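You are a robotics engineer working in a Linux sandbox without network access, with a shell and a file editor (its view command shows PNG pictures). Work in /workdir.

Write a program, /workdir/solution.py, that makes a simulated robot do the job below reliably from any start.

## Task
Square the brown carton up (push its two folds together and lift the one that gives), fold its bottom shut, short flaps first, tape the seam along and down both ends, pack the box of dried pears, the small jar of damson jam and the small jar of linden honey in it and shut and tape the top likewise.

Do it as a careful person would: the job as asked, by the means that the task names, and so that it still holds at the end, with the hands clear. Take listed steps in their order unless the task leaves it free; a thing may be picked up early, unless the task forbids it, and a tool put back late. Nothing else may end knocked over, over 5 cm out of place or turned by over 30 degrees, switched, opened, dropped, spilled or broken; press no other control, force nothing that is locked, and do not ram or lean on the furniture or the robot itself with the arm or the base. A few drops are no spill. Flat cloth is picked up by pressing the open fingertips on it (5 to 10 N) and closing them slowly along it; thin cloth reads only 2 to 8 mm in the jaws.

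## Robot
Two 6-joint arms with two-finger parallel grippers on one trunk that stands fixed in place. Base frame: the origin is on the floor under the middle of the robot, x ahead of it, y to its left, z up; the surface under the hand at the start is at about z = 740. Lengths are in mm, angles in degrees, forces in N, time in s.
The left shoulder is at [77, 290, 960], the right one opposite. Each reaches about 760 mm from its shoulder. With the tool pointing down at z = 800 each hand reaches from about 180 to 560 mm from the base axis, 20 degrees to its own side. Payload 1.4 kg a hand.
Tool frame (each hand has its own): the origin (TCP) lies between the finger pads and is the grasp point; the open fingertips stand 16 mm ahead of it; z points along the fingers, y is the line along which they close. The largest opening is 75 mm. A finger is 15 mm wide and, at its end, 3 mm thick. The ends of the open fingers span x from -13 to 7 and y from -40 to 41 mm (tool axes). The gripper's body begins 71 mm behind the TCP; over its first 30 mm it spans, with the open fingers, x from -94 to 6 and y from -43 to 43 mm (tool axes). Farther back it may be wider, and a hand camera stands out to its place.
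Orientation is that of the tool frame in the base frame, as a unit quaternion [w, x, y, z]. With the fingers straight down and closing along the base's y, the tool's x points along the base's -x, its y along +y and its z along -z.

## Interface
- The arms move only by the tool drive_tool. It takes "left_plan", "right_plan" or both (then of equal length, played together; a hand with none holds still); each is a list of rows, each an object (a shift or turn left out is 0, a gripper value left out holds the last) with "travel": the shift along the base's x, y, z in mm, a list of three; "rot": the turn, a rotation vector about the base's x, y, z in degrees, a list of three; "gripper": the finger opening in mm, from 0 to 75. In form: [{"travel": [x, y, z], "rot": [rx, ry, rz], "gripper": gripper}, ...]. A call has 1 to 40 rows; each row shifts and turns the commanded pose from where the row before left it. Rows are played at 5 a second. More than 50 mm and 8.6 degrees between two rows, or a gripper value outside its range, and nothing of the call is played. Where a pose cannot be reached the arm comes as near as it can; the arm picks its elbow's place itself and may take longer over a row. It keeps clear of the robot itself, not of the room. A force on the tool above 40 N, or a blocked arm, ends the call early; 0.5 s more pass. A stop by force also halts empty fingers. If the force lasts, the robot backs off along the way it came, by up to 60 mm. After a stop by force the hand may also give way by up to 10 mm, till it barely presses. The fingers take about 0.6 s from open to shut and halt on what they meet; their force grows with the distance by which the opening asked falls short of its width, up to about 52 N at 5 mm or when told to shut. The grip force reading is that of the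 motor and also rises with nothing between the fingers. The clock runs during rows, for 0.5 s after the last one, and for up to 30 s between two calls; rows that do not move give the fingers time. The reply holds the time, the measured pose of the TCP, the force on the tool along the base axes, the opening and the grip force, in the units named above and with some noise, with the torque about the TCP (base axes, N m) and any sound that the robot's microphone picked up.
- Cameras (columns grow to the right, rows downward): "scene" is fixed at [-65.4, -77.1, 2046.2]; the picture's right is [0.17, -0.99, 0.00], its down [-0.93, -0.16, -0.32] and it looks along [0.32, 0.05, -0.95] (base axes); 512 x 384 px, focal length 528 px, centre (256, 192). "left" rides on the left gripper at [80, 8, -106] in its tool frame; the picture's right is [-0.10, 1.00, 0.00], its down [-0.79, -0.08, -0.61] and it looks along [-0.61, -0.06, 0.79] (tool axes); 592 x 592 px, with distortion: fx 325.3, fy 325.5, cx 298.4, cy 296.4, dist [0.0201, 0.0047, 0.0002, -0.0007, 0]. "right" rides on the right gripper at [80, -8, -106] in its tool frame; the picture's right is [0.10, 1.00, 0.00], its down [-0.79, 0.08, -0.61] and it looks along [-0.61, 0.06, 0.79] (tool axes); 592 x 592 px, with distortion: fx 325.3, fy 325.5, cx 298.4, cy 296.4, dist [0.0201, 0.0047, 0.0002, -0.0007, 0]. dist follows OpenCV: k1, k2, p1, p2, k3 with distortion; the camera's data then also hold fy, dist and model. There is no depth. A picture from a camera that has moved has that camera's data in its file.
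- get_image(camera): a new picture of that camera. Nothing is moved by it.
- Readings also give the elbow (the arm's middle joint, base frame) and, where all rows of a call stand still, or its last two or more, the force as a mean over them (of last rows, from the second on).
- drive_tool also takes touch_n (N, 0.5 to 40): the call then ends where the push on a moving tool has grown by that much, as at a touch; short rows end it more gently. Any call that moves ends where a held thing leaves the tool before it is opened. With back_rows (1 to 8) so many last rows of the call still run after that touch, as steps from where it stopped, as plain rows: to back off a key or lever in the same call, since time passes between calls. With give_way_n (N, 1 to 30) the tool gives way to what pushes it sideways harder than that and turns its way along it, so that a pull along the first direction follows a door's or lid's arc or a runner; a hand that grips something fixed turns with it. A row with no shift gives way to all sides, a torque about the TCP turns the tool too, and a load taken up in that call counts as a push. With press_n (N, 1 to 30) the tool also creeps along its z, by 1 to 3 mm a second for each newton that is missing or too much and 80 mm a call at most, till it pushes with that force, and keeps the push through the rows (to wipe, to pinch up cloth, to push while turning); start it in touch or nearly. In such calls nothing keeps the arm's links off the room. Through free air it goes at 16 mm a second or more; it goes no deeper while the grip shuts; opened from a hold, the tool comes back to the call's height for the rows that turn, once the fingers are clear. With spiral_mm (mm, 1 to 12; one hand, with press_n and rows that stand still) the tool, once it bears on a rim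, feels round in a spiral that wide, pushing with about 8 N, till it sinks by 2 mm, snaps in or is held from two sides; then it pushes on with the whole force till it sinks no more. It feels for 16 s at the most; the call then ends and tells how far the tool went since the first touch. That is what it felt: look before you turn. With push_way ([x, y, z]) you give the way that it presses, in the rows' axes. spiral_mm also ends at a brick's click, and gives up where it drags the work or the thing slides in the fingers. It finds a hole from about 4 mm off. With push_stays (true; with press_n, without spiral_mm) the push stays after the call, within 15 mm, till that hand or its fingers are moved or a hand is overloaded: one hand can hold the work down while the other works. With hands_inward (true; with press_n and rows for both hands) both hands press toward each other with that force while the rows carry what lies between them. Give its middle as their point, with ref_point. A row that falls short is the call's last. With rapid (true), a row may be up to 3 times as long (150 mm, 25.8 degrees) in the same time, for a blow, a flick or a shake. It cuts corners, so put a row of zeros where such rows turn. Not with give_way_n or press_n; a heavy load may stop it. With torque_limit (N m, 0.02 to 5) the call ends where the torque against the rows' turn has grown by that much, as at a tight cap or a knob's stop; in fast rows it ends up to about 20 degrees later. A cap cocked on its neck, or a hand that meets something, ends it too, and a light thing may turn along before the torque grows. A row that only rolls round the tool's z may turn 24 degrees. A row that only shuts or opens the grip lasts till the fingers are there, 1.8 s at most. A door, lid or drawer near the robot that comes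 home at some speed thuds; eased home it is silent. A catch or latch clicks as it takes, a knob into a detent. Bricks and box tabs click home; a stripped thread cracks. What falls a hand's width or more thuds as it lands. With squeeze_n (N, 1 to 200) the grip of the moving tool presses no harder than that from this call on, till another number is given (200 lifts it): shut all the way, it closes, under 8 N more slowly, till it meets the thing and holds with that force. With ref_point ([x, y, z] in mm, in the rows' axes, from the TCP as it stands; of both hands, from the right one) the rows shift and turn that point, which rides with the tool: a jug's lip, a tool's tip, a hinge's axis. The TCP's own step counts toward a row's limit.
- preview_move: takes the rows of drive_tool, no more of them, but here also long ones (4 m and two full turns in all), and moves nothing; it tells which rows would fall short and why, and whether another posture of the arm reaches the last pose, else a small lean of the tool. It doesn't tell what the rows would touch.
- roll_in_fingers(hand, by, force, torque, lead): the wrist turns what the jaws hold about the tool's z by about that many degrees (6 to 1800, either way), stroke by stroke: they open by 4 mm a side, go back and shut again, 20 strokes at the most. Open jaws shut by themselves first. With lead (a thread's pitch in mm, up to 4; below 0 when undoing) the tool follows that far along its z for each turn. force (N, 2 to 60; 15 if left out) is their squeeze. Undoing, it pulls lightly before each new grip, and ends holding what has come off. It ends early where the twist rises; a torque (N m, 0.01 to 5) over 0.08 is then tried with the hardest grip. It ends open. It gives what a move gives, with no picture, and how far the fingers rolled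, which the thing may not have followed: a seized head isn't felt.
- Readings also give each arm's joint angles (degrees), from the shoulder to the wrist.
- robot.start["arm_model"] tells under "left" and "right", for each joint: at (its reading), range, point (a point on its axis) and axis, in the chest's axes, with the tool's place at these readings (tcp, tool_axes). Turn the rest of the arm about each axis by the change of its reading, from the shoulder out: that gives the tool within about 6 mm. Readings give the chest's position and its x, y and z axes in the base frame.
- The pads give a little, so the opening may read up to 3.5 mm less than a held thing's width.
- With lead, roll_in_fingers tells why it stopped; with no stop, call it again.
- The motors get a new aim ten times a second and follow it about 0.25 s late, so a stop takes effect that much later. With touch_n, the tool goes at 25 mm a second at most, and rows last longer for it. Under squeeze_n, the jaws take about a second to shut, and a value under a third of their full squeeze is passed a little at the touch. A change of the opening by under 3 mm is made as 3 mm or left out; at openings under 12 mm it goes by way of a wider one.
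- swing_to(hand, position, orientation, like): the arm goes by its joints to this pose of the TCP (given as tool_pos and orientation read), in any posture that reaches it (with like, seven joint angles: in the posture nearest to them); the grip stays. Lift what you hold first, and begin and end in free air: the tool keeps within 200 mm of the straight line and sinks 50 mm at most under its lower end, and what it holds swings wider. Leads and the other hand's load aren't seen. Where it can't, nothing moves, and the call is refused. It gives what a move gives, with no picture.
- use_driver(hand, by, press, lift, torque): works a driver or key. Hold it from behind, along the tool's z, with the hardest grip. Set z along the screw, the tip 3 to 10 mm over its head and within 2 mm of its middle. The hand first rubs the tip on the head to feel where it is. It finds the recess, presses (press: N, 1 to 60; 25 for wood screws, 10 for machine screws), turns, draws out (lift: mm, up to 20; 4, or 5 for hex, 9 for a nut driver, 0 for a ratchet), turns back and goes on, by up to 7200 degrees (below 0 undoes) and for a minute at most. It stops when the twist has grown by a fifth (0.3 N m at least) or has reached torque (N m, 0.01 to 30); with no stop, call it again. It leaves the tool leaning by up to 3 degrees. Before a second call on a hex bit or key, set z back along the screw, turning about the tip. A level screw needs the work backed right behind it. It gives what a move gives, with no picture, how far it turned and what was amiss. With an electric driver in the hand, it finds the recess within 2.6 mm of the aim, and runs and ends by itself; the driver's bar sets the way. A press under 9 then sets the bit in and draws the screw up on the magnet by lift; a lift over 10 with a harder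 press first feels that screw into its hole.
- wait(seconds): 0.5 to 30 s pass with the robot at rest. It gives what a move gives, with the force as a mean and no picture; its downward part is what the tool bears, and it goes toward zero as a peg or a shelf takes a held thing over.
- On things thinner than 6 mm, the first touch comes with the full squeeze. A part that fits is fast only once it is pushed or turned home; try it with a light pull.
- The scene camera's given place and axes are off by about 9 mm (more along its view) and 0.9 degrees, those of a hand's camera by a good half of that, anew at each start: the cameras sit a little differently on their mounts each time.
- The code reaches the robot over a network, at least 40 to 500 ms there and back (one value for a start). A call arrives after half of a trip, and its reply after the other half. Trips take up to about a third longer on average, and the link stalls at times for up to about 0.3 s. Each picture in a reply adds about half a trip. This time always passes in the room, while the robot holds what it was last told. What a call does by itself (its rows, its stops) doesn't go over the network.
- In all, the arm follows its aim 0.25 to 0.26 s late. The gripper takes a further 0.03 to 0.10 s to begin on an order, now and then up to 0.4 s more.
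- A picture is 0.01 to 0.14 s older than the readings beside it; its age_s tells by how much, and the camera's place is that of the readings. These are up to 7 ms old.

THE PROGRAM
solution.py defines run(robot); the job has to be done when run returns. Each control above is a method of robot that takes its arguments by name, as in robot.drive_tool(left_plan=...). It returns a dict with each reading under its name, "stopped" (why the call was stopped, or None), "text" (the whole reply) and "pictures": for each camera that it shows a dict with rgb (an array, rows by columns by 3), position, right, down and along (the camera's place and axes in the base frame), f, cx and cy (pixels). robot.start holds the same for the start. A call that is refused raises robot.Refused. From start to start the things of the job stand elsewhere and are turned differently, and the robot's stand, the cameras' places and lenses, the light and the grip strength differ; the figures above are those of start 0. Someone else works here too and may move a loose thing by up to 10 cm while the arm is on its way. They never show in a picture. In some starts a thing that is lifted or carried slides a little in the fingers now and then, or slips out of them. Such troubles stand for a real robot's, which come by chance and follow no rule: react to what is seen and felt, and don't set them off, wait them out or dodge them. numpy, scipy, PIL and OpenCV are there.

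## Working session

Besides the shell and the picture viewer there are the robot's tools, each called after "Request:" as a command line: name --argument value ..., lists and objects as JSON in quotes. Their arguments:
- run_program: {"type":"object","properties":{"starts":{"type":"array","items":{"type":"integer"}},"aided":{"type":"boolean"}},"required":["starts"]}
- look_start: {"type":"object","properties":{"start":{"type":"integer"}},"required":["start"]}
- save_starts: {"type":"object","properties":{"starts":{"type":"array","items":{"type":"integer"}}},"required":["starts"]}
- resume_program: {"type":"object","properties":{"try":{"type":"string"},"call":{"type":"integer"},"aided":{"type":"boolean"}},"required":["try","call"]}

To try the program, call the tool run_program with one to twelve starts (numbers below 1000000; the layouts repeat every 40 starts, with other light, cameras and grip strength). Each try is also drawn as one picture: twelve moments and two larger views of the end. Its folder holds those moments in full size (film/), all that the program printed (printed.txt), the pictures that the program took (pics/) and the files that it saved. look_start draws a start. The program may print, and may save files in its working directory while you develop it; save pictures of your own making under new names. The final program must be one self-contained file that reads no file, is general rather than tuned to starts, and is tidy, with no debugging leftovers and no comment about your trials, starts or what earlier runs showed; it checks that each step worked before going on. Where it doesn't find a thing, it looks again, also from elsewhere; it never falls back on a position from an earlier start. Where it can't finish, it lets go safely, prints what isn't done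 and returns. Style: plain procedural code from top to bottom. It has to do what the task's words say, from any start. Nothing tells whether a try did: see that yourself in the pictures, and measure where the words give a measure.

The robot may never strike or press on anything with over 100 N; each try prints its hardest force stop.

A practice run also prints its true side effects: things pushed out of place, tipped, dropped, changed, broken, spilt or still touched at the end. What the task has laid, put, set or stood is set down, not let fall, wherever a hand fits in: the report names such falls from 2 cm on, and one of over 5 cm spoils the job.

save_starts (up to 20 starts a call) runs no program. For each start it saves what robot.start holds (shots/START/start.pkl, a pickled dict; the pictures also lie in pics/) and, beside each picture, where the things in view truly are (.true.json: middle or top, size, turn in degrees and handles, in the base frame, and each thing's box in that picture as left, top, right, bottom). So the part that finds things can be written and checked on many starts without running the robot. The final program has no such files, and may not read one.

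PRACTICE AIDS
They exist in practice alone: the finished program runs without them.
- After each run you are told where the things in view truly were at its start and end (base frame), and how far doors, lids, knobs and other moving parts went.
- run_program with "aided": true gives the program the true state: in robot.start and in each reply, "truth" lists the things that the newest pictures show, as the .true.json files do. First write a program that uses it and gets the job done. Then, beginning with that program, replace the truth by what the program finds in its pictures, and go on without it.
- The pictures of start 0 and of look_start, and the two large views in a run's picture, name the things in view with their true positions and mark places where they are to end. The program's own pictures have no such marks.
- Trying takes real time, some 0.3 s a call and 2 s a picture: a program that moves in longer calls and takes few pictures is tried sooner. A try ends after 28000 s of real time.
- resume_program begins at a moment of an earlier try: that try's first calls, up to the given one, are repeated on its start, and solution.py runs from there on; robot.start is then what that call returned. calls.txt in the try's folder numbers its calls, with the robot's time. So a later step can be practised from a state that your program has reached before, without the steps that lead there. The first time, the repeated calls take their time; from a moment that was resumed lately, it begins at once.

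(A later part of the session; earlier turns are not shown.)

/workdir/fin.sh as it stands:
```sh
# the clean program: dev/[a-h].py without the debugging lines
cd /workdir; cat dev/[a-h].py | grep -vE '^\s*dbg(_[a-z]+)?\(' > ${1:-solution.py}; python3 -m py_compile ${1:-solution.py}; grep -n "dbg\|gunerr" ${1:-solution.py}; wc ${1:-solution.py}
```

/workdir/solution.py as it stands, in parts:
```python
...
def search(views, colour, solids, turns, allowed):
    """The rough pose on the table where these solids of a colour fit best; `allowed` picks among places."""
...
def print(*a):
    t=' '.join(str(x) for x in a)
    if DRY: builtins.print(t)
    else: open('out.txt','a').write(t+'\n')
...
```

```bash
cd /workdir && sed -i 's/^LAST=3/LAST=99/' dev/x.py && ./fin.sh && python3 - <<'E'
import ast,re
s=open('solution.py').read();t=ast.parse(s)
names=[n.name for n in t.body if isinstance(n,(ast.FunctionDef,ast.ClassDef))]
for n in t.body:
    if isinstance(n,ast.Assign):
        for x in n.targets:
            names+= [y.id for y in ast.walk(x) if isinstance(y,ast.Name)]
    if isinstance(n,(ast.Import,ast.ImportFrom)): names+=[a.asname or a.name for a in n.names]
print('unused',[n for n in names if len(re.findall(r'\b'+n+r'\b',s))<2])
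print('maxlen',max(map(len,s.splitlines())))
print([l.strip() for l in s.splitlines() if '#' in l and '# ---' not in l][:60].__len__())
print([l for l in s.splitlines() if re.search(r'trial|earlier run|start \d|debug|truth',l)])
E
python3 -m pyflakes solution.py 2>&1 | head; sed -n 1,40p solution.py
```

```text
  2057  14367 104106 solution.py
unused ['run']
maxlen 154
20
[]
python3.13: No module named pyflakes
"""Square up a flat carton, shut and tape its bottom, pack three things in it, shut and tape its top."""
import itertools
import re

import cv2
import numpy as np
from scipy.optimize import least_squares, minimize
from scipy.spatial.distance import cdist
from scipy.spatial.transform import Rotation

X, Y, UP = np.eye(3)
TABLE = 740.0
SIDE = {"left": 1.0, "right": -1.0}
TIP = 16 * UP                                        # the fingertips, in tool axes
JOINT_LOW = np.array([-148.0, -88, 33, -88, 2, -118])
JOINT_HIGH = np.array([173.0, 118, 175, 88, 178, 118])
LAG = np.array([0.36, 0.5, 0.5, 0.87, 0.82, 0.78])   # degrees by which friction holds an unloaded motor back
PLAY = np.array([0.19, 0.03, 0, 0.03, 0.1, 0.09])    # degrees by which a joint trails its motor
SOFT = np.array([0.72, 0.72, 0.72, 5.7, 5.7, 5.7])   # degrees that a motor gives for each N m
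SAG = np.array([0.05, 0.05, 0.05, 0.38, 0.54, 0.3])  # degrees that a joint bends behind its motor for each N m
ARM = {hand: {"zero": np.zeros(6), "shift": np.zeros(3), "mount": np.zeros(6), "bias": np.zeros(6),
              "way": np.zeros(6), "load": (0, np.zeros(3)), "adrift": False} for hand in SIDE}


class Trouble(Exception):
    """A step did not work."""


# ---------------------------------------------------------------- geometry

def vec(*values):
    return np.array(values, float)


def length(v):
    return float(np.linalg.norm(v))


def unit(v):
    return np.asarray(v, float) / length(v)
```

```bash
cd /workdir && ./fin.sh && cp solution.py sol105.py && rm -rf dev_bak105 && cp -r dev dev_bak105
```

```text
  2057  14367 104106 solution.py
```

Request:
run_program --starts '[242,243,246,247,249,250,252,253,254,255,257,258]'

```text
start 242: the program ran to its end; ended at 1700 s after 781 calls; force stops 0; side effects: none; picture: runs/105_start242/film.png
truly, at the start (base frame, mm): brown carton middle [303.0, -167.0, 742.0], turned -74.0 degrees; box of dried pears middle [481.0, 174.0, 770.0], turned -117.0 degrees; brown carton inside top [260.0, -179.0, 813.0], turned -74.0 degrees; small jar of damson jam middle [334.0, 104.0, 776.0], turned -139.0 degrees; small jar of linden honey middle [562.0, -18.0, 776.0], turned -33.0 degrees; brown carton back wall middle [342.0, -301.0, 751.0], turned to 178.0 degrees (shut 90.0, open 0.0); brown carton back bottom flap middle [259.0, -325.0, 751.0], turned to 0.0 degrees (shut 90.0, open 0.0); brown carton left wall middle [295.0, -138.0, 748.0], turned to 2.0 degrees (shut 90.0, open 0.0); brown carton back top flap middle [425.0, -277.0, 751.0], turned to 0.0 degrees (shut 90.0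, open 0.0); brown carton front bottom flap middle [220.0, -191.0, 742.0], turned to 0.0 degrees (shut 90.0, open 0.0); brown carton left bottom flap middle [216.0, -161.0, 748.0], turned to 0.0 degrees (shut 90.0, open 0.0); brown carton front top flap middle [386.0, -143.0, 742.0], turned to 0.0 degrees (shut 90.0, open 0.0); brown carton left top flap middle [374.0, -115.0, 748.0], turned to 0.0 degrees (shut 90.0, open 0.0); red tape gun middle [418.0, -563.0, 769.0], turned 21.0 degrees
truly, at the end (base frame, mm): brown carton middle [481.0, -28.0, 792.0], turned -56.0 degrees; brown carton back top flap middle [395.0, -95.0, 843.0], turned to 90.0 degrees (shut 90.0, open 0.0); brown carton back wall middle [366.0, -115.0, 792.0], turned to 92.8 degrees (shut 90.0, open 0.0); brown carton right top flap middle [459.0, -127.0, 839.0], turned to 89.8 degrees (shut 90.0, open 0.0); brown carton right wall middle [481.0, -156.0, 792.0], turned to 87.2 degrees (shut 90.0, open 0.0); red tape gun middle [420.0, -564.0, 769.0], turned 22.0 degrees; brown carton front top flap middle [451.0, -49.0, 843.0], turned to 90.2 degrees (shut 90.0, open 0.0); brown carton back bottom flap middle [395.0, -95.0, 742.0], turned to 90.0 degrees (shut 90.0, open 0.0); brown carton left top flap middle [387.0, -16.0, 839.0], turned to 89.8 degrees (shut 90.0, open 0.0); brown carton left wall middle [366.0, 12.0, 792.0], turned to 87.2 degrees (shut 90.0, open 0.0); folded green t-shirt middle [377.0, 690.0, 771.0], turned -89.0 degrees
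truly, parts that move: brown carton back wall turns from 90 (shut) to 0 (open) degrees: 178 at the start, 45 to 178 on the way, 92.8 at the end; brown carton back bottom flap turns from 90 (shut) to 0 (open) degrees: 0 at the start, -5.7 to 90.3 on the way, 90 at the end; brown carton left wall turns from 90 (shut) to 0 (open) degrees: 2 at the start, 2 to 135 on the way, 87.2 at the end; brown carton back top flap turns from 90 (shut) to 0 (open) degrees: 0 at the start, -0.9 to 90.3 on the way, 90 at the end; brown carton front bottom flap turns from 90 (shut) to 0 (open) degrees: 0 at the start, -1.5 to 90.3 on the way, 90 at the end; brown carton left bottom flap turns from 90 (shut) to 0 (open) degrees: 0 at the start, -1 to 115.6 on the way, 89.7 at the end; brown carton front top flap turns from 90 (shut) to 0 (open) degrees: 0 at the start, -1.9 to 90.3 on the way, 90.2 at the end; brown carton left top flap turns from 90 (shut) to 0 (open) degrees: 0 at the start, 0 to 105.1 on the way, 89.8 at the end
The carton is packed, shut and taped.

start 243: the program ran to its end; ended at 1671 s after 822 calls; force stops 0; side effects: none; picture: runs/105_start243/film.png
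truly, at the start (base frame, mm): brown carton middle [350.0, -147.0, 742.0], turned -71.0 degrees; box of dried pears middle [268.0, 94.0, 770.0], turned -90.0 degrees; brown carton inside top [308.0, -162.0, 813.0], turned -71.0 degrees; small jar of damson jam middle [443.0, 121.0, 776.0], turned -108.0 degrees; small jar of linden honey middle [417.0, 27.0, 776.0], turned 139.0 degrees; brown carton back bottom flap middle [315.0, -307.0, 751.0], turned to 0.0 degrees (shut 90.0, open 0.0); brown carton back wall middle [396.0, -279.0, 751.0], turned to 178.0 degrees (shut 90.0, open 0.0); brown carton front bottom flap middle [268.0, -175.0, 742.0], turned to 0.0 degrees (shut 90.0, open 0.0); brown carton left bottom flap middle [262.0, -146.0, 748.0], turned to 0.0 degrees (shut 90.0, open 0.0); brown carton left wall middle [340.0, -118.0, 748.0], turned to 2.0 degrees (shut 90.0, open 0.0); brown carton back top flap middle [478.0, -250.0, 751.0], turned to 0.0 degrees (shut 90.0, open 0.0); brown carton front top flap middle [431.0, -118.0, 742.0], turned to 0.0 degrees (shut 90.0, open 0.0); brown carton left top flap middle [418.0, -91.0, 748.0], turned to 0.0 degrees (shut 90.0, open 0.0); red tape gun middle [401.0, -527.0, 769.0], turned 16.0 degrees
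truly, at the end (base frame, mm): brown carton middle [474.0, -27.0, 792.0], turned -56.0 degrees; brown carton back top flap middle [388.0, -92.0, 843.0], turned to 90.0 degrees (shut 90.0, open 0.0); brown carton right top flap middle [451.0, -125.0, 839.0], turned to 89.9 degrees (shut 90.0, open 0.0); brown carton back wall middle [358.0, -112.0, 792.0], turned to 92.7 degrees (shut 90.0, open 0.0); red tape gun middle [401.0, -532.0, 769.0], turned 16.0 degrees; brown carton right wall middle [472.0, -154.0, 792.0], turned to 87.3 degrees (shut 90.0, open 0.0); brown carton front top flap middle [444.0, -47.0, 843.0], turned to 90.3 degrees (shut 90.0, open 0.0); brown carton back bottom flap middle [388.0, -92.0, 742.0], turned to 90.0 degrees (shut 90.0, open 0.0); brown carton left top flap middle [381.0, -13.0, 839.0], turned to 89.9 degrees (shut 90.0, open 0.0); brown carton left wall middle [360.0, 15.0, 792.0], turned to 87.3 degrees (shut 90.0, open 0.0)
truly, parts that move: brown carton back bottom flap turns from 90 (shut) to 0 (open) degrees: 0 at the start, -8 to 90.3 on the way, 90 at the end; brown carton back wall turns from 90 (shut) to 0 (open) degrees: 178 at the start, 45 to 178 on the way, 92.7 at the end; brown carton front bottom flap turns from 90 (shut) to 0 (open) degrees: 0 at the start, -1.5 to 90.3 on the way, 90 at the end; brown carton left bottom flap turns from 90 (shut) to 0 (open) degrees: 0 at the start, -0.1 to 116.2 on the way, 89.7 at the end; brown carton left wall turns from 90 (shut) to 0 (open) degrees: 2 at the start, 2 to 135 on the way, 87.3 at the end; brown carton back top flap turns from 90 (shut) to 0 (open) degrees: 0 at the start, -0.6 to 90.3 on the way, 90 at the end; brown carton front top flap turns from 90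 (shut) to 0 (open) degrees: 0 at the start, -1.5 to 90.3 on the way, 90.3 at the end; brown carton left top flap turns from 90 (shut) to 0 (open) degrees: 0 at the start, -1.1 to 105.7 on the way, 89.9 at the end
The carton is packed, shut and taped.

start 246: the program ran to its end; ended at 1772 s after 914 calls; force stops 0; side effects: none; picture: runs/105_start246/film.png
truly, at the start (base frame, mm): brown carton middle [547.0, -95.0, 742.0], turned -107.0 degrees; box of dried pears middle [335.0, -14.0, 770.0], turned -51.0 degrees; brown carton inside top [504.0, -82.0, 813.0], turned -107.0 degrees; small jar of damson jam middle [499.0, 252.0, 776.0], turned 87.0 degrees; small jar of linden honey middle [302.0, 138.0, 776.0], turned 73.0 degrees; brown carton back bottom flap middle [423.0, -204.0, 751.0], turned to 0.0 degrees (shut 90.0, open 0.0); brown carton front bottom flap middle [464.0, -70.0, 742.0], turned to 0.0 degrees (shut 90.0, open 0.0); brown carton left bottom flap middle [477.0, -43.0, 748.0], turned to 0.0 degrees (shut 90.0, open 0.0); brown carton right bottom flap middle [418.0, -234.0, 744.0], turned to -0.0 degrees (shut 90.0, open 0.0); brown carton back wall middle [506.0, -229.0, 751.0], turned to 178.0 degrees (shut 90.0, open 0.0); brown carton left wall middle [556.0, -67.0, 748.0], turned to 2.0 degrees (shut 90.0, open 0.0); brown carton back top flap middle [588.0, -254.0, 751.0], turned to 0.0 degrees (shut 90.0, open 0.0); brown carton front top flap middle [629.0, -121.0, 742.0], turned to 0.0 degrees (shut 90.0, open 0.0); brown carton left top flap middle [634.0, -91.0, 748.0], turned to 0.0 degrees (shut 90.0, open 0.0)
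truly, at the end (base frame, mm): brown carton middle [472.0, -29.0, 792.0], turned -56.0 degrees; brown carton back top flap middle [387.0, -95.0, 843.0], turned to 89.9 degrees (shut 90.0, open 0.0); brown carton right top flap middle [451.0, -127.0, 839.0], turned to 89.9 degrees (shut 90.0, open 0.0); brown carton back wall middle [357.0, -114.0, 792.0], turned to 92.6 degrees (shut 90.0, open 0.0); brown carton right wall middle [472.0, -156.0, 792.0], turned to 87.4 degrees (shut 90.0, open 0.0); brown carton front top flap middle [443.0, -49.0, 843.0], turned to 90.3 degrees (shut 90.0, open 0.0); brown carton back bottom flap middle [387.0, -95.0, 742.0], turned to 90.0 degrees (shut 90.0, open 0.0); brown carton left top flap middle [379.0, -16.0, 839.0], turned to 89.9 degrees (shut 90.0, open 0.0); brown carton left wall middle [358.0, 13.0, 792.0], turned to 87.4 degrees (shut 90.0, open 0.0); red tape gun middle [548.0, -530.0, 769.0], turned 4.0 degrees; folded green t-shirt middle [427.0, 690.0, 771.0], turned -89.0 degrees; folded blue t-shirt middle [430.0, 694.0, 750.0], turned -91.0 degrees
truly, parts that move: brown carton back bottom flap turns from 90 (shut) to 0 (open) degrees: 0 at the start, -5.1 to 90.3 on the way, 90 at the end; brown carton front bottom flap turns from 90 (shut) to 0 (open) degrees: 0 at the start, -1.7 to 90.3 on the way, 90 at the end; brown carton left bottom flap turns from 90 (shut) to 0 (open) degrees: 0 at the start, -1 to 110.2 on the way, 89.7 at the end; brown carton right bottom flap turns from 90 (shut) to 0 (open) degrees: -0 at the start, -0 to 106.5 on the way, 89.7 at the end; brown carton back wall turns from 90 (shut) to 0 (open) degrees: 178 at the start, 45 to 178 on the way, 92.6 at the end; brown carton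 left wall turns from 90 (shut) to 0 (open) degrees: 2 at the start, 2 to 135 on the way, 87.4 at the end; brown carton back top flap turns from 90 (shut) to 0 (open) degrees: 0 at the start, -0.9 to 90.3 on the way, 89.9 at the end; brown carton front top flap turns from 90 (shut) to 0 (open) degrees: 0 at the start, -2.1 to 90.3 on the way, 90.3 at the end
Trouble in packing the jar of damson jam: a move was stopped (stopped in row 3 (left hand): the held thing left the tool; the commanded pose is now the measured one).
The carton is packed, shut and taped.

start 247: the program ran to its end; ended at 1692 s after 833 calls; force stops 0; side effects: none; picture: runs/105_start247/film.png
truly, at the start (base frame, mm): box of dried pears middle [562.0, 67.0, 770.0], turned -156.0 degrees; brown carton inside top [483.0, -165.0, 813.0], turned -121.0 degrees; small jar of damson jam middle [403.0, -20.0, 776.0], turned -113.0 degrees; small jar of linden honey middle [437.0, 141.0, 776.0], turned 146.0 degrees; brown carton back bottom flap middle [375.0, -264.0, 751.0], turned to 0.0 degrees (shut 90.0, open 0.0); brown carton right bottom flap middle [364.0, -292.0, 744.0], turned to -0.0 degrees (shut 90.0, open 0.0); brown carton front bottom flap middle [447.0, -144.0, 742.0], turned to 0.0 degrees (shut 90.0, open 0.0); brown carton left bottom flap middle [465.0, -120.0, 748.0], turned to 0.0 degrees (shut 90.0, open 0.0); brown carton back wall middle [450.0, -308.0, 751.0], turned to 178.0 degrees (shut 90.0, open 0.0); brown carton left wall middle [536.0, -162.0, 748.0], turned to 2.0 degrees (shut 90.0, open 0.0); brown carton back top flap middle [524.0, -352.0, 751.0], turned to 0.0 degrees (shut 90.0, open 0.0); brown carton front top flap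 middle [595.0, -232.0, 742.0], turned to 0.0 degrees (shut 90.0, open 0.0); brown carton left top flap middle [607.0, -204.0, 748.0], turned to 0.0 degrees (shut 90.0, open 0.0)
truly, at the end (base frame, mm): brown carton middle [482.0, -27.0, 792.0], turned -55.0 degrees; brown carton back top flap middle [397.0, -93.0, 843.0], turned to 90.3 degrees (shut 90.0, open 0.0); brown carton back wall middle [367.0, -114.0, 792.0], turned to 92.6 degrees (shut 90.0, open 0.0); brown carton right top flap middle [461.0, -125.0, 839.0], turned to 90.0 degrees (shut 90.0, open 0.0); brown carton right wall middle [483.0, -154.0, 792.0], turned to 87.4 degrees (shut 90.0, open 0.0); brown carton front top flap middle [452.0, -47.0, 843.0], turned to 90.2 degrees (shut 90.0, open 0.0); brown carton back bottom flap middle [397.0, -93.0, 742.0], turned to 90.0 degrees (shut 90.0, open 0.0); brown carton left top flap middle [388.0, -15.0, 839.0], turned to 90.0 degrees (shut 90.0, open 0.0); brown carton left wall middle [366.0, 13.0, 792.0], turned to 87.4 degrees (shut 90.0, open 0.0); red tape gun middle [559.0, -578.0, 769.0], turned 1.0 degrees
truly, parts that move: brown carton back bottom flap turns from 90 (shut) to 0 (open) degrees: 0 at the start, -7.1 to 90.3 on the way, 90 at the end; brown carton right bottom flap turns from 90 (shut) to 0 (open) degrees: -0 at the start, -0 to 106.6 on the way, 89.7 at the end; brown carton front bottom flap turns from 90 (shut) to 0 (open) degrees: 0 at the start, -3.8 to 90.4 on the way, 90 at the end; brown carton left bottom flap turns from 90 (shut) to 0 (open) degrees: 0 at the start, -0.9 to 114.3 on the way, 89.7 at the end; brown carton back wall turns from 90 (shut) to 0 (open) degrees: 178 at the start, 45 to 178 on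 the way, 92.6 at the end; brown carton left wall turns from 90 (shut) to 0 (open) degrees: 2 at the start, 2 to 135 on the way, 87.4 at the end; brown carton back top flap turns from 90 (shut) to 0 (open) degrees: 0 at the start, -0.9 to 90.3 on the way, 90.3 at the end; brown carton front top flap turns from 90 (shut) to 0 (open) degrees: 0 at the start, -1.7 to 90.3 on the way, 90.2 at the end
The carton is packed, shut and taped.

start 249: the program ran to its end; ended at 1904 s after 864 calls; force stops 0; side effects: none; picture: runs/105_start249/film.png
truly, at the start (base frame, mm): box of dried pears middle [387.0, 136.0, 770.0], turned -24.0 degrees; brown carton inside top [385.0, -264.0, 813.0], turned -106.0 degrees; small jar of damson jam middle [369.0, 47.0, 776.0], turned -90.0 degrees; small jar of linden honey middle [519.0, -49.0, 776.0], turned -52.0 degrees; brown carton back bottom flap middle [307.0, -387.0, 751.0], turned to 0.0 degrees (shut 90.0, open 0.0); brown carton back wall middle [390.0, -411.0, 751.0], turned to 178.0 degrees (shut 90.0, open 0.0); brown carton front bottom flap middle [345.0, -253.0, 742.0], turned to 0.0 degrees (shut 90.0, open 0.0); brown carton left bottom flap middle [357.0, -225.0, 748.0], turned to 0.0 degrees (shut 90.0, open 0.0); brown carton left wall middle [437.0, -248.0, 748.0], turned to 2.0 degrees (shut 90.0, open 0.0); brown carton back top flap middle [473.0, -435.0, 751.0], turned to 0.0 degrees (shut 90.0, open 0.0); brown carton front top flap middle [511.0, -300.0, 742.0], turned to 0.0 degrees (shut 90.0, open 0.0); brown carton left top flap middle [516.0, -270.0, 748.0], turned to 0.0 degrees (shut 90.0, open 0.0); folded green t-shirt middle [377.0, 640.0, 771.0], turned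 -89.0 degrees; red tape gun middle [395.0, -625.0, 769.0], turned 2.0 degrees; folded blue t-shirt middle [380.0, 644.0, 750.0], turned -91.0 degrees; carton leaflet middle [732.0, -215.0, 873.0], turned -95.0 degrees
truly, at the end (base frame, mm): brown carton middle [474.0, -28.0, 792.0], turned -56.0 degrees; brown carton back top flap middle [389.0, -94.0, 843.0], turned to 90.3 degrees (shut 90.0, open 0.0); brown carton right top flap middle [453.0, -126.0, 839.0], turned to 90.0 degrees (shut 90.0, open 0.0); brown carton back wall middle [359.0, -114.0, 792.0], turned to 92.7 degrees (shut 90.0, open 0.0); brown carton right wall middle [474.0, -155.0, 792.0], turned to 87.3 degrees (shut 90.0, open 0.0); brown carton front top flap middle [445.0, -48.0, 843.0], turned to 90.3 degrees (shut 90.0, open 0.0); brown carton back bottom flap middle [389.0, -94.0, 742.0], turned to 90.0 degrees (shut 90.0, open 0.0); brown carton left top flap middle [381.0, -15.0, 839.0], turned to 90.0 degrees (shut 90.0, open 0.0); red tape gun middle [393.0, -627.0, 769.0], turned 4.0 degrees; brown carton left wall middle [359.0, 13.0, 792.0], turned to 87.3 degrees (shut 90.0, open 0.0)
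truly, parts that move: brown carton back bottom flap turns from 90 (shut) to 0 (open) degrees: 0 at the start, -3.3 to 90.3 on the way, 90 at the end; brown carton back wall turns from 90 (shut) to 0 (open) degrees: 178 at the start, 45 to 178 on the way, 92.7 at the end; brown carton front bottom flap turns from 90 (shut) to 0 (open) degrees: 0 at the start, -1.5 to 90.3 on the way, 90 at the end; brown carton left bottom flap turns from 90 (shut) to 0 (open) degrees: 0 at the start, -0.2 to 114.5 on the way, 89.7 at the end; brown carton left wall turns from 90 (shut) to 0 (open) degrees: 2 at the start, 2 to 135 on the way, 87.3 at the end; brown carton back top flap turns from 90 (shut) to 0 (open) degrees: 0 at the start, -0.5 to 90.3 on the way, 90.3 at the end; brown carton front top flap turns from 90 (shut) to 0 (open) degrees: 0 at the start, -0.8 to 90.3 on the way, 90.3 at the end; brown carton left top flap turns from 90 (shut) to 0 (open) degrees: 0 at the start, -1 to 106 on the way, 90 at the end
Trouble in taping the other half of the top: a move was stopped (stopped in row 13 (right hand): the held thing left the tool; the commanded pose is now the measured one).
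The carton is packed, shut and taped.

start 250: the program ran to its end; ended at 1592 s after 801 calls; force stops 0; side effects: none; picture: runs/105_start250/film.png
truly, at the start (base frame, mm): brown carton middle [501.0, -150.0, 742.0], turned -41.0 degrees; box of dried pears middle [529.0, 256.0, 770.0], turned 144.0 degrees; brown carton inside top [471.0, -184.0, 813.0], turned -41.0 degrees; small jar of damson jam middle [353.0, 96.0, 776.0], turned 94.0 degrees; small jar of linden honey middle [546.0, 64.0, 776.0], turned 143.0 degrees; brown carton left bottom flap middle [423.0, -192.0, 748.0], turned to 0.0 degrees (shut 90.0, open 0.0); brown carton front bottom flap middle [443.0, -215.0, 742.0], turned to 0.0 degrees (shut 90.0, open 0.0); brown carton left wall middle [478.0, -130.0, 748.0], turned to 2.0 degrees (shut 90.0, open 0.0); brown carton left top flap middle [533.0, -68.0, 748.0], turned to 0.0 degrees (shut 90.0, open 0.0); brown carton front top flap middle [558.0, -86.0, 742.0], turned to 0.0 degrees (shut 90.0, open 0.0); brown carton back bottom flap middle [548.0, -308.0, 751.0], turned to 0.0 degrees (shut 90.0, open 0.0); brown carton back wall middle [605.0, -243.0, 751.0], turned to 178.0 degrees (shut 90.0, open 0.0); brown carton back top flap middle [663.0, -178.0, 751.0], turned to 0.0 degrees (shut 90.0, open 0.0)
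truly, at the end (base frame, mm): brown carton middle [477.0, -27.0, 792.0], turned -57.0 degrees; brown carton back top flap middle [390.0, -91.0, 843.0], turned to 90.0 degrees (shut 90.0, open 0.0); brown carton right top flap middle [454.0, -125.0, 839.0], turned to 90.0 degrees (shut 90.0, open 0.0); brown carton back wall middle [360.0, -110.0, 792.0], turned to 92.6 degrees (shut 90.0, open 0.0); brown carton right wall middle [474.0, -154.0, 792.0], turned to 87.4 degrees (shut 90.0, open 0.0); brown carton front top flap middle [447.0, -46.0, 843.0], turned to 90.3 degrees (shut 90.0, open 0.0); brown carton back bottom flap middle [390.0, -91.0, 742.0], turned to 90.0 degrees (shut 90.0, open 0.0); brown carton left top flap middle [384.0, -12.0, 839.0], turned to 90.0 degrees (shut 90.0, open 0.0); red tape gun middle [541.0, -496.0, 769.0], turned 6.0 degrees; brown carton left wall middle [363.0, 17.0, 792.0], turned to 87.4 degrees (shut 90.0, open 0.0)
truly, parts that move: brown carton left bottom flap turns from 90 (shut) to 0 (open) degrees: 0 at the start, -0.1 to 118.9 on the way, 89.7 at the end; brown carton front bottom flap turns from 90 (shut) to 0 (open) degrees: 0 at the start, -1.5 to 90.4 on the way, 90 at the end; brown carton left wall turns from 90 (shut) to 0 (open) degrees: 2 at the start, 2 to 135 on the way, 87.4 at the end; brown carton left top flap turns from 90 (shut) to 0 (open) degrees: 0 at the start, -0.7 to 104.7 on the way, 90 at the end; brown carton front top flap turns from 90 (shut) to 0 (open) degrees: 0 at the start, -1.5 to 90.3 on the way, 90.3 at the end; brown carton back bottom flap turns from 90 (shut) to 0 (open) degrees: 0 at the start, -7.4 to 90.3 on the way, 90 at the end; brown carton back wall turns from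 90 (shut) to 0 (open) degrees: 178 at the start, 45 to 178 on the way, 92.6 at the end; brown carton back top flap turns from 90 (shut) to 0 (open) degrees: 0 at the start, -0.9 to 90.3 on the way, 90 at the end
The carton is packed, shut and taped.

start 252: the program ran to its end; ended at 1861 s after 874 calls; force stops 0; side effects: none; picture: runs/105_start252/film.png
truly, at the start (base frame, mm): brown carton middle [520.0, -95.0, 742.0], turned -101.0 degrees; box of dried pears middle [531.0, 216.0, 770.0], turned 70.0 degrees; brown carton inside top [476.0, -86.0, 813.0], turned -101.0 degrees; small jar of damson jam middle [394.0, 151.0, 776.0], turned -3.0 degrees; small jar of linden honey middle [517.0, 109.0, 776.0], turned -107.0 degrees; brown carton back bottom flap middle [408.0, -215.0, 751.0], turned to 0.0 degrees (shut 90.0, open 0.0); brown carton front bottom flap middle [435.0, -78.0, 742.0], turned to 0.0 degrees (shut 90.0, open 0.0); brown carton left bottom flap middle [445.0, -49.0, 748.0], turned to 0.0 degrees (shut 90.0, open 0.0); brown carton right bottom flap middle [406.0, -245.0, 744.0], turned to -0.0 degrees (shut 90.0, open 0.0); brown carton back wall middle [493.0, -232.0, 751.0], turned to 178.0 degrees (shut 90.0, open 0.0); brown carton left wall middle [526.0, -65.0, 748.0], turned to 2.0 degrees (shut 90.0, open 0.0); folded green t-shirt middle [427.0, 790.0, 771.0], turned -89.0 degrees; folded blue t-shirt middle [430.0, 794.0, 750.0], turned -91.0 degrees; brown carton back top flap middle [577.0, -249.0, 751.0], turned to 0.0 degrees (shut 90.0, open 0.0)
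truly, at the end (base frame, mm): brown carton middle [477.0, -24.0, 792.0], turned -54.0 degrees; brown carton back top flap middle [393.0, -92.0, 843.0], turned to 89.7 degrees (shut 90.0, open 0.0); brown carton back wall middle [364.0, -113.0, 792.0], turned to 92.5 degrees (shut 90.0, open 0.0); brown carton right top flap middle [458.0, -123.0, 839.0], turned to 89.9 degrees (shut 90.0, open 0.0); red tape gun middle [485.0, -455.0, 769.0], turned 34.0 degrees; brown carton right wall middle [480.0, -151.0, 792.0], turned to 87.5 degrees (shut 90.0, open 0.0); brown carton front top flap middle [448.0, -45.0, 843.0], turned to 90.2 degrees (shut 90.0, open 0.0); brown carton back bottom flap middle [393.0, -92.0, 742.0], turned to 90.0 degrees (shut 90.0, open 0.0); brown carton left top flap middle [383.0, -14.0, 839.0], turned to 89.9 degrees (shut 90.0, open 0.0); brown carton left wall middle [360.0, 13.0, 792.0], turned to 87.5 degrees (shut 90.0, open 0.0)
truly, parts that move: brown carton back bottom flap turns from 90 (shut) to 0 (open) degrees: 0 at the start, -8.3 to 90.3 on the way, 90 at the end; brown carton front bottom flap turns from 90 (shut) to 0 (open) degrees: 0 at the start, -1.7 to 90.3 on the way, 90 at the end; brown carton left bottom flap turns from 90 (shut) to 0 (open) degrees: 0 at the start, -1 to 115.3 on the way, 89.7 at the end; brown carton right bottom flap turns from 90 (shut) to 0 (open) degrees: -0 at the start, -0 to 107.2 on the way, 89.7 at the end; brown carton back wall turns from 90 (shut) to 0 (open) degrees: 178 at the start, 45 to 178 on the way, 92.5 at the end; brown carton left wall turns from 90 (shut) to 0 (open) degrees: 2 at the start, 2 to 135 on the way, 87.5 at the end; brown carton back top flap turns from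 90 (shut) to 0 (open) degrees: 0 at the start, -1 to 90.3 on the way, 89.7 at the end; brown carton front top flap turns from 90 (shut) to 0 (open) degrees: 0 at the start, -2.1 to 90.3 on the way, 90.2 at the end
Trouble in making room: a move was stopped (stopped in row 7 (left hand): the held thing left the tool; the commanded pose is now the measured one).
The carton is packed, shut and taped.

start 253: the program ran to its end; ended at 1716 s after 887 calls; force stops 0; side effects: none; picture: runs/105_start253/film.png
truly, at the start (base frame, mm): brown carton middle [415.0, -145.0, 742.0], turned -4.0 degrees; box of dried pears middle [614.0, 228.0, 770.0], turned 126.0 degrees; brown carton inside top [412.0, -189.0, 813.0], turned -4.0 degrees; small jar of damson jam middle [387.0, 84.0, 776.0], turned 5.0 degrees; small jar of linden honey middle [531.0, 111.0, 776.0], turned -128.0 degrees; brown carton left bottom flap middle [380.0, -225.0, 748.0], turned to 0.0 degrees (shut 90.0, open 0.0); brown carton left wall middle [385.0, -143.0, 748.0], turned to 2.0 degrees (shut 90.0, open 0.0); brown carton front bottom flap middle [409.0, -231.0, 742.0], turned to 0.0 degrees (shut 90.0, open 0.0); brown carton left top flap middle [390.0, -60.0, 748.0], turned to 0.0 degrees (shut 90.0, open 0.0); brown carton front top flap middle [420.0, -58.0, 742.0], turned to 0.0 degrees (shut 90.0, open 0.0); brown carton back bottom flap middle [549.0, -239.0, 751.0], turned to 0.0 degrees (shut 90.0, open 0.0); brown carton back wall middle [554.0, -153.0, 751.0], turned to 178.0 degrees (shut 90.0, open 0.0); brown carton back top flap middle [560.0, -67.0, 751.0], turned to 0.0 degrees (shut 90.0, open 0.0); red tape gun middle [577.0, -496.0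, 769.0], turned 5.0 degrees
truly, at the end (base frame, mm): brown carton middle [477.0, -27.0, 792.0], turned -56.0 degrees; brown carton back top flap middle [391.0, -92.0, 843.0], turned to 90.2 degrees (shut 90.0, open 0.0); brown carton right top flap middle [454.0, -126.0, 839.0], turned to 89.9 degrees (shut 90.0, open 0.0); brown carton back wall middle [361.0, -112.0, 792.0], turned to 92.7 degrees (shut 90.0, open 0.0); brown carton right wall middle [475.0, -155.0, 792.0], turned to 87.3 degrees (shut 90.0, open 0.0); brown carton front top flap middle [447.0, -47.0, 843.0], turned to 90.2 degrees (shut 90.0, open 0.0); brown carton back bottom flap middle [391.0, -92.0, 742.0], turned to 90.0 degrees (shut 90.0, open 0.0); brown carton left top flap middle [383.0, -14.0, 839.0], turned to 89.9 degrees (shut 90.0, open 0.0); brown carton left wall middle [362.0, 15.0, 792.0], turned to 87.3 degrees (shut 90.0, open 0.0); red tape gun middle [574.0, -494.0, 769.0], turned 6.0 degrees
truly, parts that move: brown carton left bottom flap turns from 90 (shut) to 0 (open) degrees: 0 at the start, -0.9 to 118.1 on the way, 89.7 at the end; brown carton left wall turns from 90 (shut) to 0 (open) degrees: 2 at the start, 2 to 135 on the way, 87.3 at the end; brown carton front bottom flap turns from 90 (shut) to 0 (open) degrees: 0 at the start, -1.9 to 90.4 on the way, 90 at the end; brown carton left top flap turns from 90 (shut) to 0 (open) degrees: 0 at the start, -0.2 to 101.2 on the way, 89.9 at the end; brown carton front top flap turns from 90 (shut) to 0 (open) degrees: 0 at the start, -1.5 to 90.3 on the way, 90.2 at the end; brown carton back bottom flap turns from 90 (shut) to 0 (open) degrees: 0 at the start, -6.7 to 90.3 on the way, 90 at the end; brown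 carton back wall turns from 90 (shut) to 0 (open) degrees: 178 at the start, 45 to 178 on the way, 92.7 at the end; brown carton back top flap turns from 90 (shut) to 0 (open) degrees: 0 at the start, -0.3 to 90.3 on the way, 90.2 at the end
Trouble in taping one half of the bottom: a move was stopped (stopped in row 7 (right hand): the held thing left the tool; the commanded pose is now the measured one).
The carton is packed, shut and taped.

start 254: the program ran to its end; ended at 1725 s after 884 calls; force stops 0; side effects: none; picture: runs/105_start254/film.png
truly, at the start (base frame, mm): box of dried pears middle [642.0, 37.0, 770.0], turned 82.0 degrees; brown carton inside top [435.0, -110.0, 813.0], turned -111.0 degrees; small jar of damson jam middle [476.0, 79.0, 776.0], turned 10.0 degrees; small jar of linden honey middle [360.0, 221.0, 776.0], turned 145.0 degrees; brown carton back bottom flap middle [345.0, -225.0, 751.0], turned to 0.0 degrees (shut 90.0, open 0.0); brown carton right bottom flap middle [337.0, -255.0, 744.0], turned to -0.0 degrees (shut 90.0, open 0.0); brown carton left bottom flap middle [411.0, -68.0, 748.0], turned to 0.0 degrees (shut 90.0, open 0.0); brown carton front bottom flap middle [396.0, -95.0, 742.0], turned to 0.0 degrees (shut 90.0, open 0.0); brown carton back wall middle [425.0, -257.0, 751.0], turned to 178.0 degrees (shut 90.0, open 0.0); brown carton left wall middle [487.0, -99.0, 748.0], turned to 2.0 degrees (shut 90.0, open 0.0); brown carton back top flap middle [505.0, -288.0, 751.0], turned to 0.0 degrees (shut 90.0, open 0.0); brown carton front top flap middle [557.0, -158.0, 742.0], turned to 0.0 degrees (shut 90.0, open 0.0); brown carton left top flap middle [564.0, -129.0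, 748.0], turned to 0.0 degrees (shut 90.0, open 0.0)
truly, at the end (base frame, mm): brown carton middle [475.0, -31.0, 792.0], turned -56.0 degrees; brown carton back top flap middle [389.0, -97.0, 844.0], turned to 89.1 degrees (shut 90.0, open 0.0); brown carton right top flap middle [453.0, -130.0, 839.0], turned to 89.9 degrees (shut 90.0, open 0.0); brown carton back wall middle [360.0, -117.0, 792.0], turned to 92.7 degrees (shut 90.0, open 0.0); brown carton right wall middle [474.0, -158.0, 792.0], turned to 87.3 degrees (shut 90.0, open 0.0); red tape gun middle [480.0, -517.0, 769.0], turned 17.0 degrees; brown carton front top flap middle [446.0, -51.0, 843.0], turned to 90.2 degrees (shut 90.0, open 0.0); brown carton back bottom flap middle [389.0, -97.0, 742.0], turned to 90.0 degrees (shut 90.0, open 0.0); brown carton left top flap middle [382.0, -18.0, 839.0], turned to 89.8 degrees (shut 90.0, open 0.0); brown carton left wall middle [360.0, 10.0, 792.0], turned to 87.3 degrees (shut 90.0, open 0.0)
truly, parts that move: brown carton back bottom flap turns from 90 (shut) to 0 (open) degrees: 0 at the start, -6.9 to 90.3 on the way, 90 at the end; brown carton right bottom flap turns from 90 (shut) to 0 (open) degrees: -0 at the start, -0 to 107.4 on the way, 89.7 at the end; brown carton left bottom flap turns from 90 (shut) to 0 (open) degrees: 0 at the start, -1 to 115.9 on the way, 89.7 at the end; brown carton front bottom flap turns from 90 (shut) to 0 (open) degrees: 0 at the start, -2.2 to 90.3 on the way, 90 at the end; brown carton back wall turns from 90 (shut) to 0 (open) degrees: 178 at the start, 45 to 178 on the way, 92.7 at the end; brown carton left wall turns from 90 (shut) to 0 (open) degrees: 2 at the start, 2 to 135 on the way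, 87.3 at the end; brown carton back top flap turns from 90 (shut) to 0 (open) degrees: 0 at the start, -1.1 to 90.3 on the way, 89.1 at the end; brown carton front top flap turns from 90 (shut) to 0 (open) degrees: 0 at the start, -1.5 to 90.3 on the way, 90.2 at the end
Trouble in making room: a move was stopped (stopped in row 9 (left hand): the held thing left the tool; the commanded pose is now the measured one).
Trouble in packing the jar of linden honey: a move was stopped (stopped in row 4 (left hand): the held thing left the tool; the commanded pose is now the measured one).
Trouble in taping one half of the top: a move was stopped (stopped in row 1 (right hand): the held thing left the tool; the commanded pose is now the measured one).
The carton is packed, shut and taped.

start 255: the program ran to its end; ended at 1869 s after 812 calls; force stops 0; side effects: none; picture: runs/105_start255/film.png
truly, at the start (base frame, mm): box of dried pears middle [590.0, 84.0, 770.0], turned -172.0 degrees; brown carton inside top [441.0, -120.0, 813.0], turned -103.0 degrees; small jar of damson jam middle [345.0, 151.0, 776.0], turned -158.0 degrees; small jar of linden honey middle [436.0, 150.0, 776.0], turned 79.0 degrees; brown carton front bottom flap middle [401.0, -110.0, 742.0], turned to 0.0 degrees (shut 90.0, open 0.0); brown carton left bottom flap middle [411.0, -82.0, 748.0], turned to 0.0 degrees (shut 90.0, open 0.0); brown carton back bottom flap middle [369.0, -246.0, 751.0], turned to 0.0 degrees (shut 90.0, open 0.0); brown carton left wall middle [492.0, -100.0, 748.0], turned to 2.0 degrees (shut 90.0, open 0.0); brown carton back wall middle [453.0, -266.0, 751.0], turned to 178.0 degrees (shut 90.0, open 0.0); brown carton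 left top flap middle [572.0, -119.0, 748.0], turned to 0.0 degrees (shut 90.0, open 0.0); brown carton front top flap middle [569.0, -149.0, 742.0], turned to 0.0 degrees (shut 90.0, open 0.0); brown carton back top flap middle [537.0, -286.0, 751.0], turned to 0.0 degrees (shut 90.0, open 0.0)
truly, at the end (base frame, mm): brown carton middle [476.0, -24.0, 792.0], turned -55.0 degrees; brown carton back top flap middle [390.0, -91.0, 843.0], turned to 90.3 degrees (shut 90.0, open 0.0); brown carton right top flap middle [455.0, -123.0, 839.0], turned to 90.0 degrees (shut 90.0, open 0.0); brown carton back wall middle [361.0, -111.0, 792.0], turned to 92.6 degrees (shut 90.0, open 0.0); brown carton right wall middle [476.0, -152.0, 792.0], turned to 87.4 degrees (shut 90.0, open 0.0); brown carton front top flap middle [446.0, -45.0, 843.0], turned to 90.3 degrees (shut 90.0, open 0.0); brown carton back bottom flap middle [390.0, -91.0, 742.0], turned to 90.0 degrees (shut 90.0, open 0.0); brown carton left top flap middle [382.0, -12.0, 839.0], turned to 90.0 degrees (shut 90.0, open 0.0); brown carton left wall middle [360.0, 16.0, 792.0], turned to 87.4 degrees (shut 90.0, open 0.0); red tape gun middle [591.0, -494.0, 769.0], turned 36.0 degrees
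truly, parts that move: brown carton front bottom flap turns from 90 (shut) to 0 (open) degrees: 0 at the start, -3 to 90.4 on the way, 90 at the end; brown carton left bottom flap turns from 90 (shut) to 0 (open) degrees: 0 at the start, -1.1 to 116.8 on the way, 89.7 at the end; brown carton back bottom flap turns from 90 (shut) to 0 (open) degrees: 0 at the start, -6.1 to 90.3 on the way, 90 at the end; brown carton left wall turns from 90 (shut) to 0 (open) degrees: 2 at the start, 2 to 134.8 on the way, 87.4 at the end; brown carton back wall turns from 90 (shut) to 0 (open) degrees: 178 at the start, 45.2 to 178 on the way, 92.6 at the end; brown carton left top flap turns from 90 (shut) to 0 (open) degrees: 0 at the start, -0.5 to 104.5 on the way, 90 at the end; brown carton front top flap turns from 90 (shut) to 0 (open) degrees: 0 at the start, -1.5 to 90.3 on the way, 90.3 at the end; brown carton back top flap turns from 90 (shut) to 0 (open) degrees: 0 at the start, -0.5 to 90.3 on the way, 90.3 at the end
Trouble in making room: a move was stopped (stopped in row 6 (left hand): the held thing left the tool; the commanded pose is now the measured one).
The carton is packed, shut and taped.

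start 257: the program ran to its end; ended at 1952 s after 916 calls; force stops 0; side effects: none; picture: runs/105_start257/film.png
truly, at the start (base frame, mm): brown carton middle [440.0, -113.0, 742.0], turned -105.0 degrees; box of dried pears middle [402.0, 170.0, 770.0], turned -69.0 degrees; brown carton inside top [397.0, -102.0, 813.0], turned -105.0 degrees; small jar of damson jam middle [236.0, 20.0, 776.0], turned 177.0 degrees; small jar of linden honey middle [221.0, 231.0, 776.0], turned 170.0 degrees; brown carton front bottom flap middle [357.0, -91.0, 742.0], turned to 0.0 degrees (shut 90.0, open 0.0); brown carton left bottom flap middle [368.0, -63.0, 748.0], turned to 0.0 degrees (shut 90.0, open 0.0); brown carton back bottom flap middle [320.0, -226.0, 751.0], turned to 0.0 degrees (shut 90.0, open 0.0); brown carton left wall middle [448.0, -84.0, 748.0], turned to 2.0 degrees (shut 90.0, open 0.0); brown carton back wall middle [404.0, -249.0, 751.0], turned to 178.0 degrees (shut 90.0, open 0.0); brown carton left top flap middle [527.0, -106.0, 748.0], turned to 0.0 degrees (shut 90.0, open 0.0); brown carton front top flap middle [523.0, -136.0, 742.0], turned to 0.0 degrees (shut 90.0, open 0.0); brown carton back top flap middle [487.0, -271.0, 751.0], turned to 0.0 degrees (shut 90.0, open 0.0); carton leaflet middle [707.0, -160.0, 873.0], turned -86.0 degrees; red tape gun middle [496.0, -473.0, 769.0], turned 5.0 degrees
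truly, at the end (base frame, mm): brown carton middle [289.0, -38.0, 792.0], turned 113.0 degrees; box of dried pears middle [346.0, -20.0, 774.0], turned -156.0 degrees; small jar of linden honey middle [379.0, -74.0, 783.0], turned -12.0 degrees; brown carton left top flap middle [382.0, -76.0, 856.0], turned to 62.3 degrees (shut 90.0, open 0.0); brown carton right top flap middle [326.0, 57.0, 860.0], turned to 53.6 degrees (shut 90.0, open 0.0); brown carton front top flap middle [288.0, -39.0, 879.0], turned to -1.2 degrees (shut 90.0, open 0.0); brown carton right wall middle [316.0, 83.0, 792.0], turned to 90.1 degrees (shut 90.0, open 0.0); brown carton left wall middle [394.0, -105.0, 792.0], turned to 90.1 degrees (shut 90.0, open 0.0); red tape gun middle [412.0, -554.0, 769.0], turned 42.0 degrees; brown carton back top flap middle [422.0, 17.0, 879.0], turned to -1.9 degrees (shut 90.0, open 0.0); brown carton left bottom flap middle [381.0, -72.0, 746.0], turned to 89.7 degrees (shut 90.0, open 0.0); brown carton back wall middle [421.0, 17.0, 793.0], turned to 89.9 degrees (shut 90.0, open 0.0); brown carton back bottom flap middle [388.0, 3.0, 742.0], turned to 90.0 degrees (shut 90.0, open 0.0)
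truly, parts that move: brown carton front bottom flap turns from 90 (shut) to 0 (open) degrees: 0 at the start, -1.6 to 90.3 on the way, 89.9 at the end; brown carton left bottom flap turns from 90 (shut) to 0 (open) degrees: 0 at the start, -0.8 to 115.2 on the way, 89.7 at the end; brown carton back bottom flap turns from 90 (shut) to 0 (open) degrees: 0 at the start, -5.8 to 90.3 on the way, 90 at the end; brown carton left wall turns from 90 (shut) to 0 (open) degrees: 2 at the start, 2 to 135 on the way, 90.1 at the end; brown carton back wall turns from 90 (shut) to 0 (open) degrees: 178 at the start, 45 to 178 on the way, 89.9 at the end; brown carton left top flap turns from 90 (shut) to 0 (open) degrees: 0 at the start, -0.5 to 106.5 on the way, 62.3 at the end; brown carton front top flap turns from 90 (shut) to 0 (open) degrees: 0 at the start, -1.6 to 13.6 on the way, -1.2 at the end; brown carton back top flap turns from 90 (shut) to 0 (open) degrees: 0 at the start, -12.3 to 48.4 on the way, -1.9 at the end
Trouble in taping one half of the bottom: a move was stopped (stopped in row 24 (right hand): the held thing left the tool; the commanded pose is now the measured one).
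Trouble in folding the top: a long flap did not fold.
Trouble in folding the top: a long flap did not fold.
Trouble in folding the top: a long flap did not fold.
Trouble in folding the top: a long flap did not fold.
Not done: folding the top, taping one half of the top, taping the other half of the top, putting the tape gun back.

start 258: the program ran to its end; ended at 1751 s after 802 calls; force stops 0; side effects: none; picture: runs/105_start258/film.png
truly, at the start (base frame, mm): box of dried pears middle [626.0, 114.0, 770.0], turned 89.0 degrees; brown carton inside top [535.0, -144.0, 813.0], turned -140.0 degrees; small jar of damson jam middle [530.0, 220.0, 776.0], turned -69.0 degrees; small jar of linden honey middle [536.0, 120.0, 776.0], turned 13.0 degrees; brown carton back bottom flap middle [401.0, -202.0, 751.0], turned to 0.0 degrees (shut 90.0, open 0.0); brown carton front bottom flap middle [508.0, -112.0, 742.0], turned to 0.0 degrees (shut 90.0, open 0.0); brown carton back wall middle [457.0, -268.0, 751.0], turned to 178.0 degrees (shut 90.0, open 0.0); brown carton left bottom flap middle [533.0, -96.0, 748.0], turned to 0.0 degrees (shut 90.0, open 0.0); brown carton left wall middle [587.0, -158.0, 748.0], turned to 2.0 degrees (shut 90.0, open 0.0); brown carton back top flap middle [513.0, -334.0, 751.0], turned to 0.0 degrees (shut 90.0, open 0.0); folded green t-shirt middle [477.0, 690.0, 771.0], turned -89.0 degrees; folded blue t-shirt middle [480.0, 694.0, 750.0], turned -91.0 degrees; brown carton front top flap middle [619.0, -244.0, 742.0], turned to 0.0 degrees (shut 90.0, open 0.0); brown carton left top flap middle [640.0, -221.0, 748.0], turned to 0.0 degrees (shut 90.0, open 0.0)
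truly, at the end (base frame, mm): brown carton middle [478.0, -32.0, 792.0], turned -57.0 degrees; brown carton back top flap middle [392.0, -97.0, 843.0], turned to 90.2 degrees (shut 90.0, open 0.0); brown carton right top flap middle [456.0, -130.0, 839.0], turned to 90.0 degrees (shut 90.0, open 0.0); brown carton back wall middle [362.0, -116.0, 792.0], turned to 92.6 degrees (shut 90.0, open 0.0); brown carton right wall middle [476.0, -159.0, 792.0], turned to 87.4 degrees (shut 90.0, open 0.0); brown carton front top flap middle [449.0, -52.0, 843.0], turned to 90.3 degrees (shut 90.0, open 0.0); brown carton back bottom flap middle [392.0, -97.0, 742.0], turned to 90.0 degrees (shut 90.0, open 0.0); brown carton left top flap middle [385.0, -18.0, 839.0], turned to 90.0 degrees (shut 90.0, open 0.0); red tape gun middle [504.0, -527.0, 769.0], turned 10.0 degrees; brown carton left wall middle [364.0, 11.0, 792.0], turned to 87.4 degrees (shut 90.0, open 0.0)
truly, parts that move: brown carton back bottom flap turns from 90 (shut) to 0 (open) degrees: 0 at the start, -9.2 to 90.3 on the way, 90 at the end; brown carton front bottom flap turns from 90 (shut) to 0 (open) degrees: 0 at the start, -1.5 to 90.4 on the way, 90 at the end; brown carton back wall turns from 90 (shut) to 0 (open) degrees: 178 at the start, 45 to 178 on the way, 92.6 at the end; brown carton left bottom flap turns from 90 (shut) to 0 (open) degrees: 0 at the start, -0.5 to 114.9 on the way, 89.7 at the end; brown carton left wall turns from 90 (shut) to 0 (open) degrees: 2 at the start, 2 to 135 on the way, 87.4 at the end; brown carton back top flap turns from 90 (shut) to 0 (open) degrees: 0 at the start, -0.2 to 90.3 on the way, 90.2 at the end; brown carton front top flap turns from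 90 (shut) to 0 (open) degrees: 0 at the start, -1.5 to 90.3 on the way, 90.3 at the end; brown carton left top flap turns from 90 (shut) to 0 (open) degrees: 0 at the start, 0 to 106.1 on the way, 90 at the end
The carton is packed, shut and taped.
```

```bash
cd /workdir; ls runs/105_start242 runs/105_start242/film; python3 -c "
from PIL import Image
import glob
for f in sorted(glob.glob('runs/105_start242/film/*'))[-3:]+['runs/105_start242/film.png']: print(f,Image.open(f).size)"
```

```text
runs/105_start242:
calls.txt
film
film.png
pics
printed.txt
solution.py

runs/105_start242/film:
00_0s.png
01_54s.png
02_97s.png
03_162s.png
04_259s.png
05_410s.png
06_573s.png
07_794s.png
08_981s.png
09_1206s.png
10_1409s.png
11_1700s.png
runs/105_start242/film/09_1206s.png (640, 400)
runs/105_start242/film/10_1409s.png (640, 400)
runs/105_start242/film/11_1700s.png (640, 400)
runs/105_start242/film.png (1280, 1000)
```

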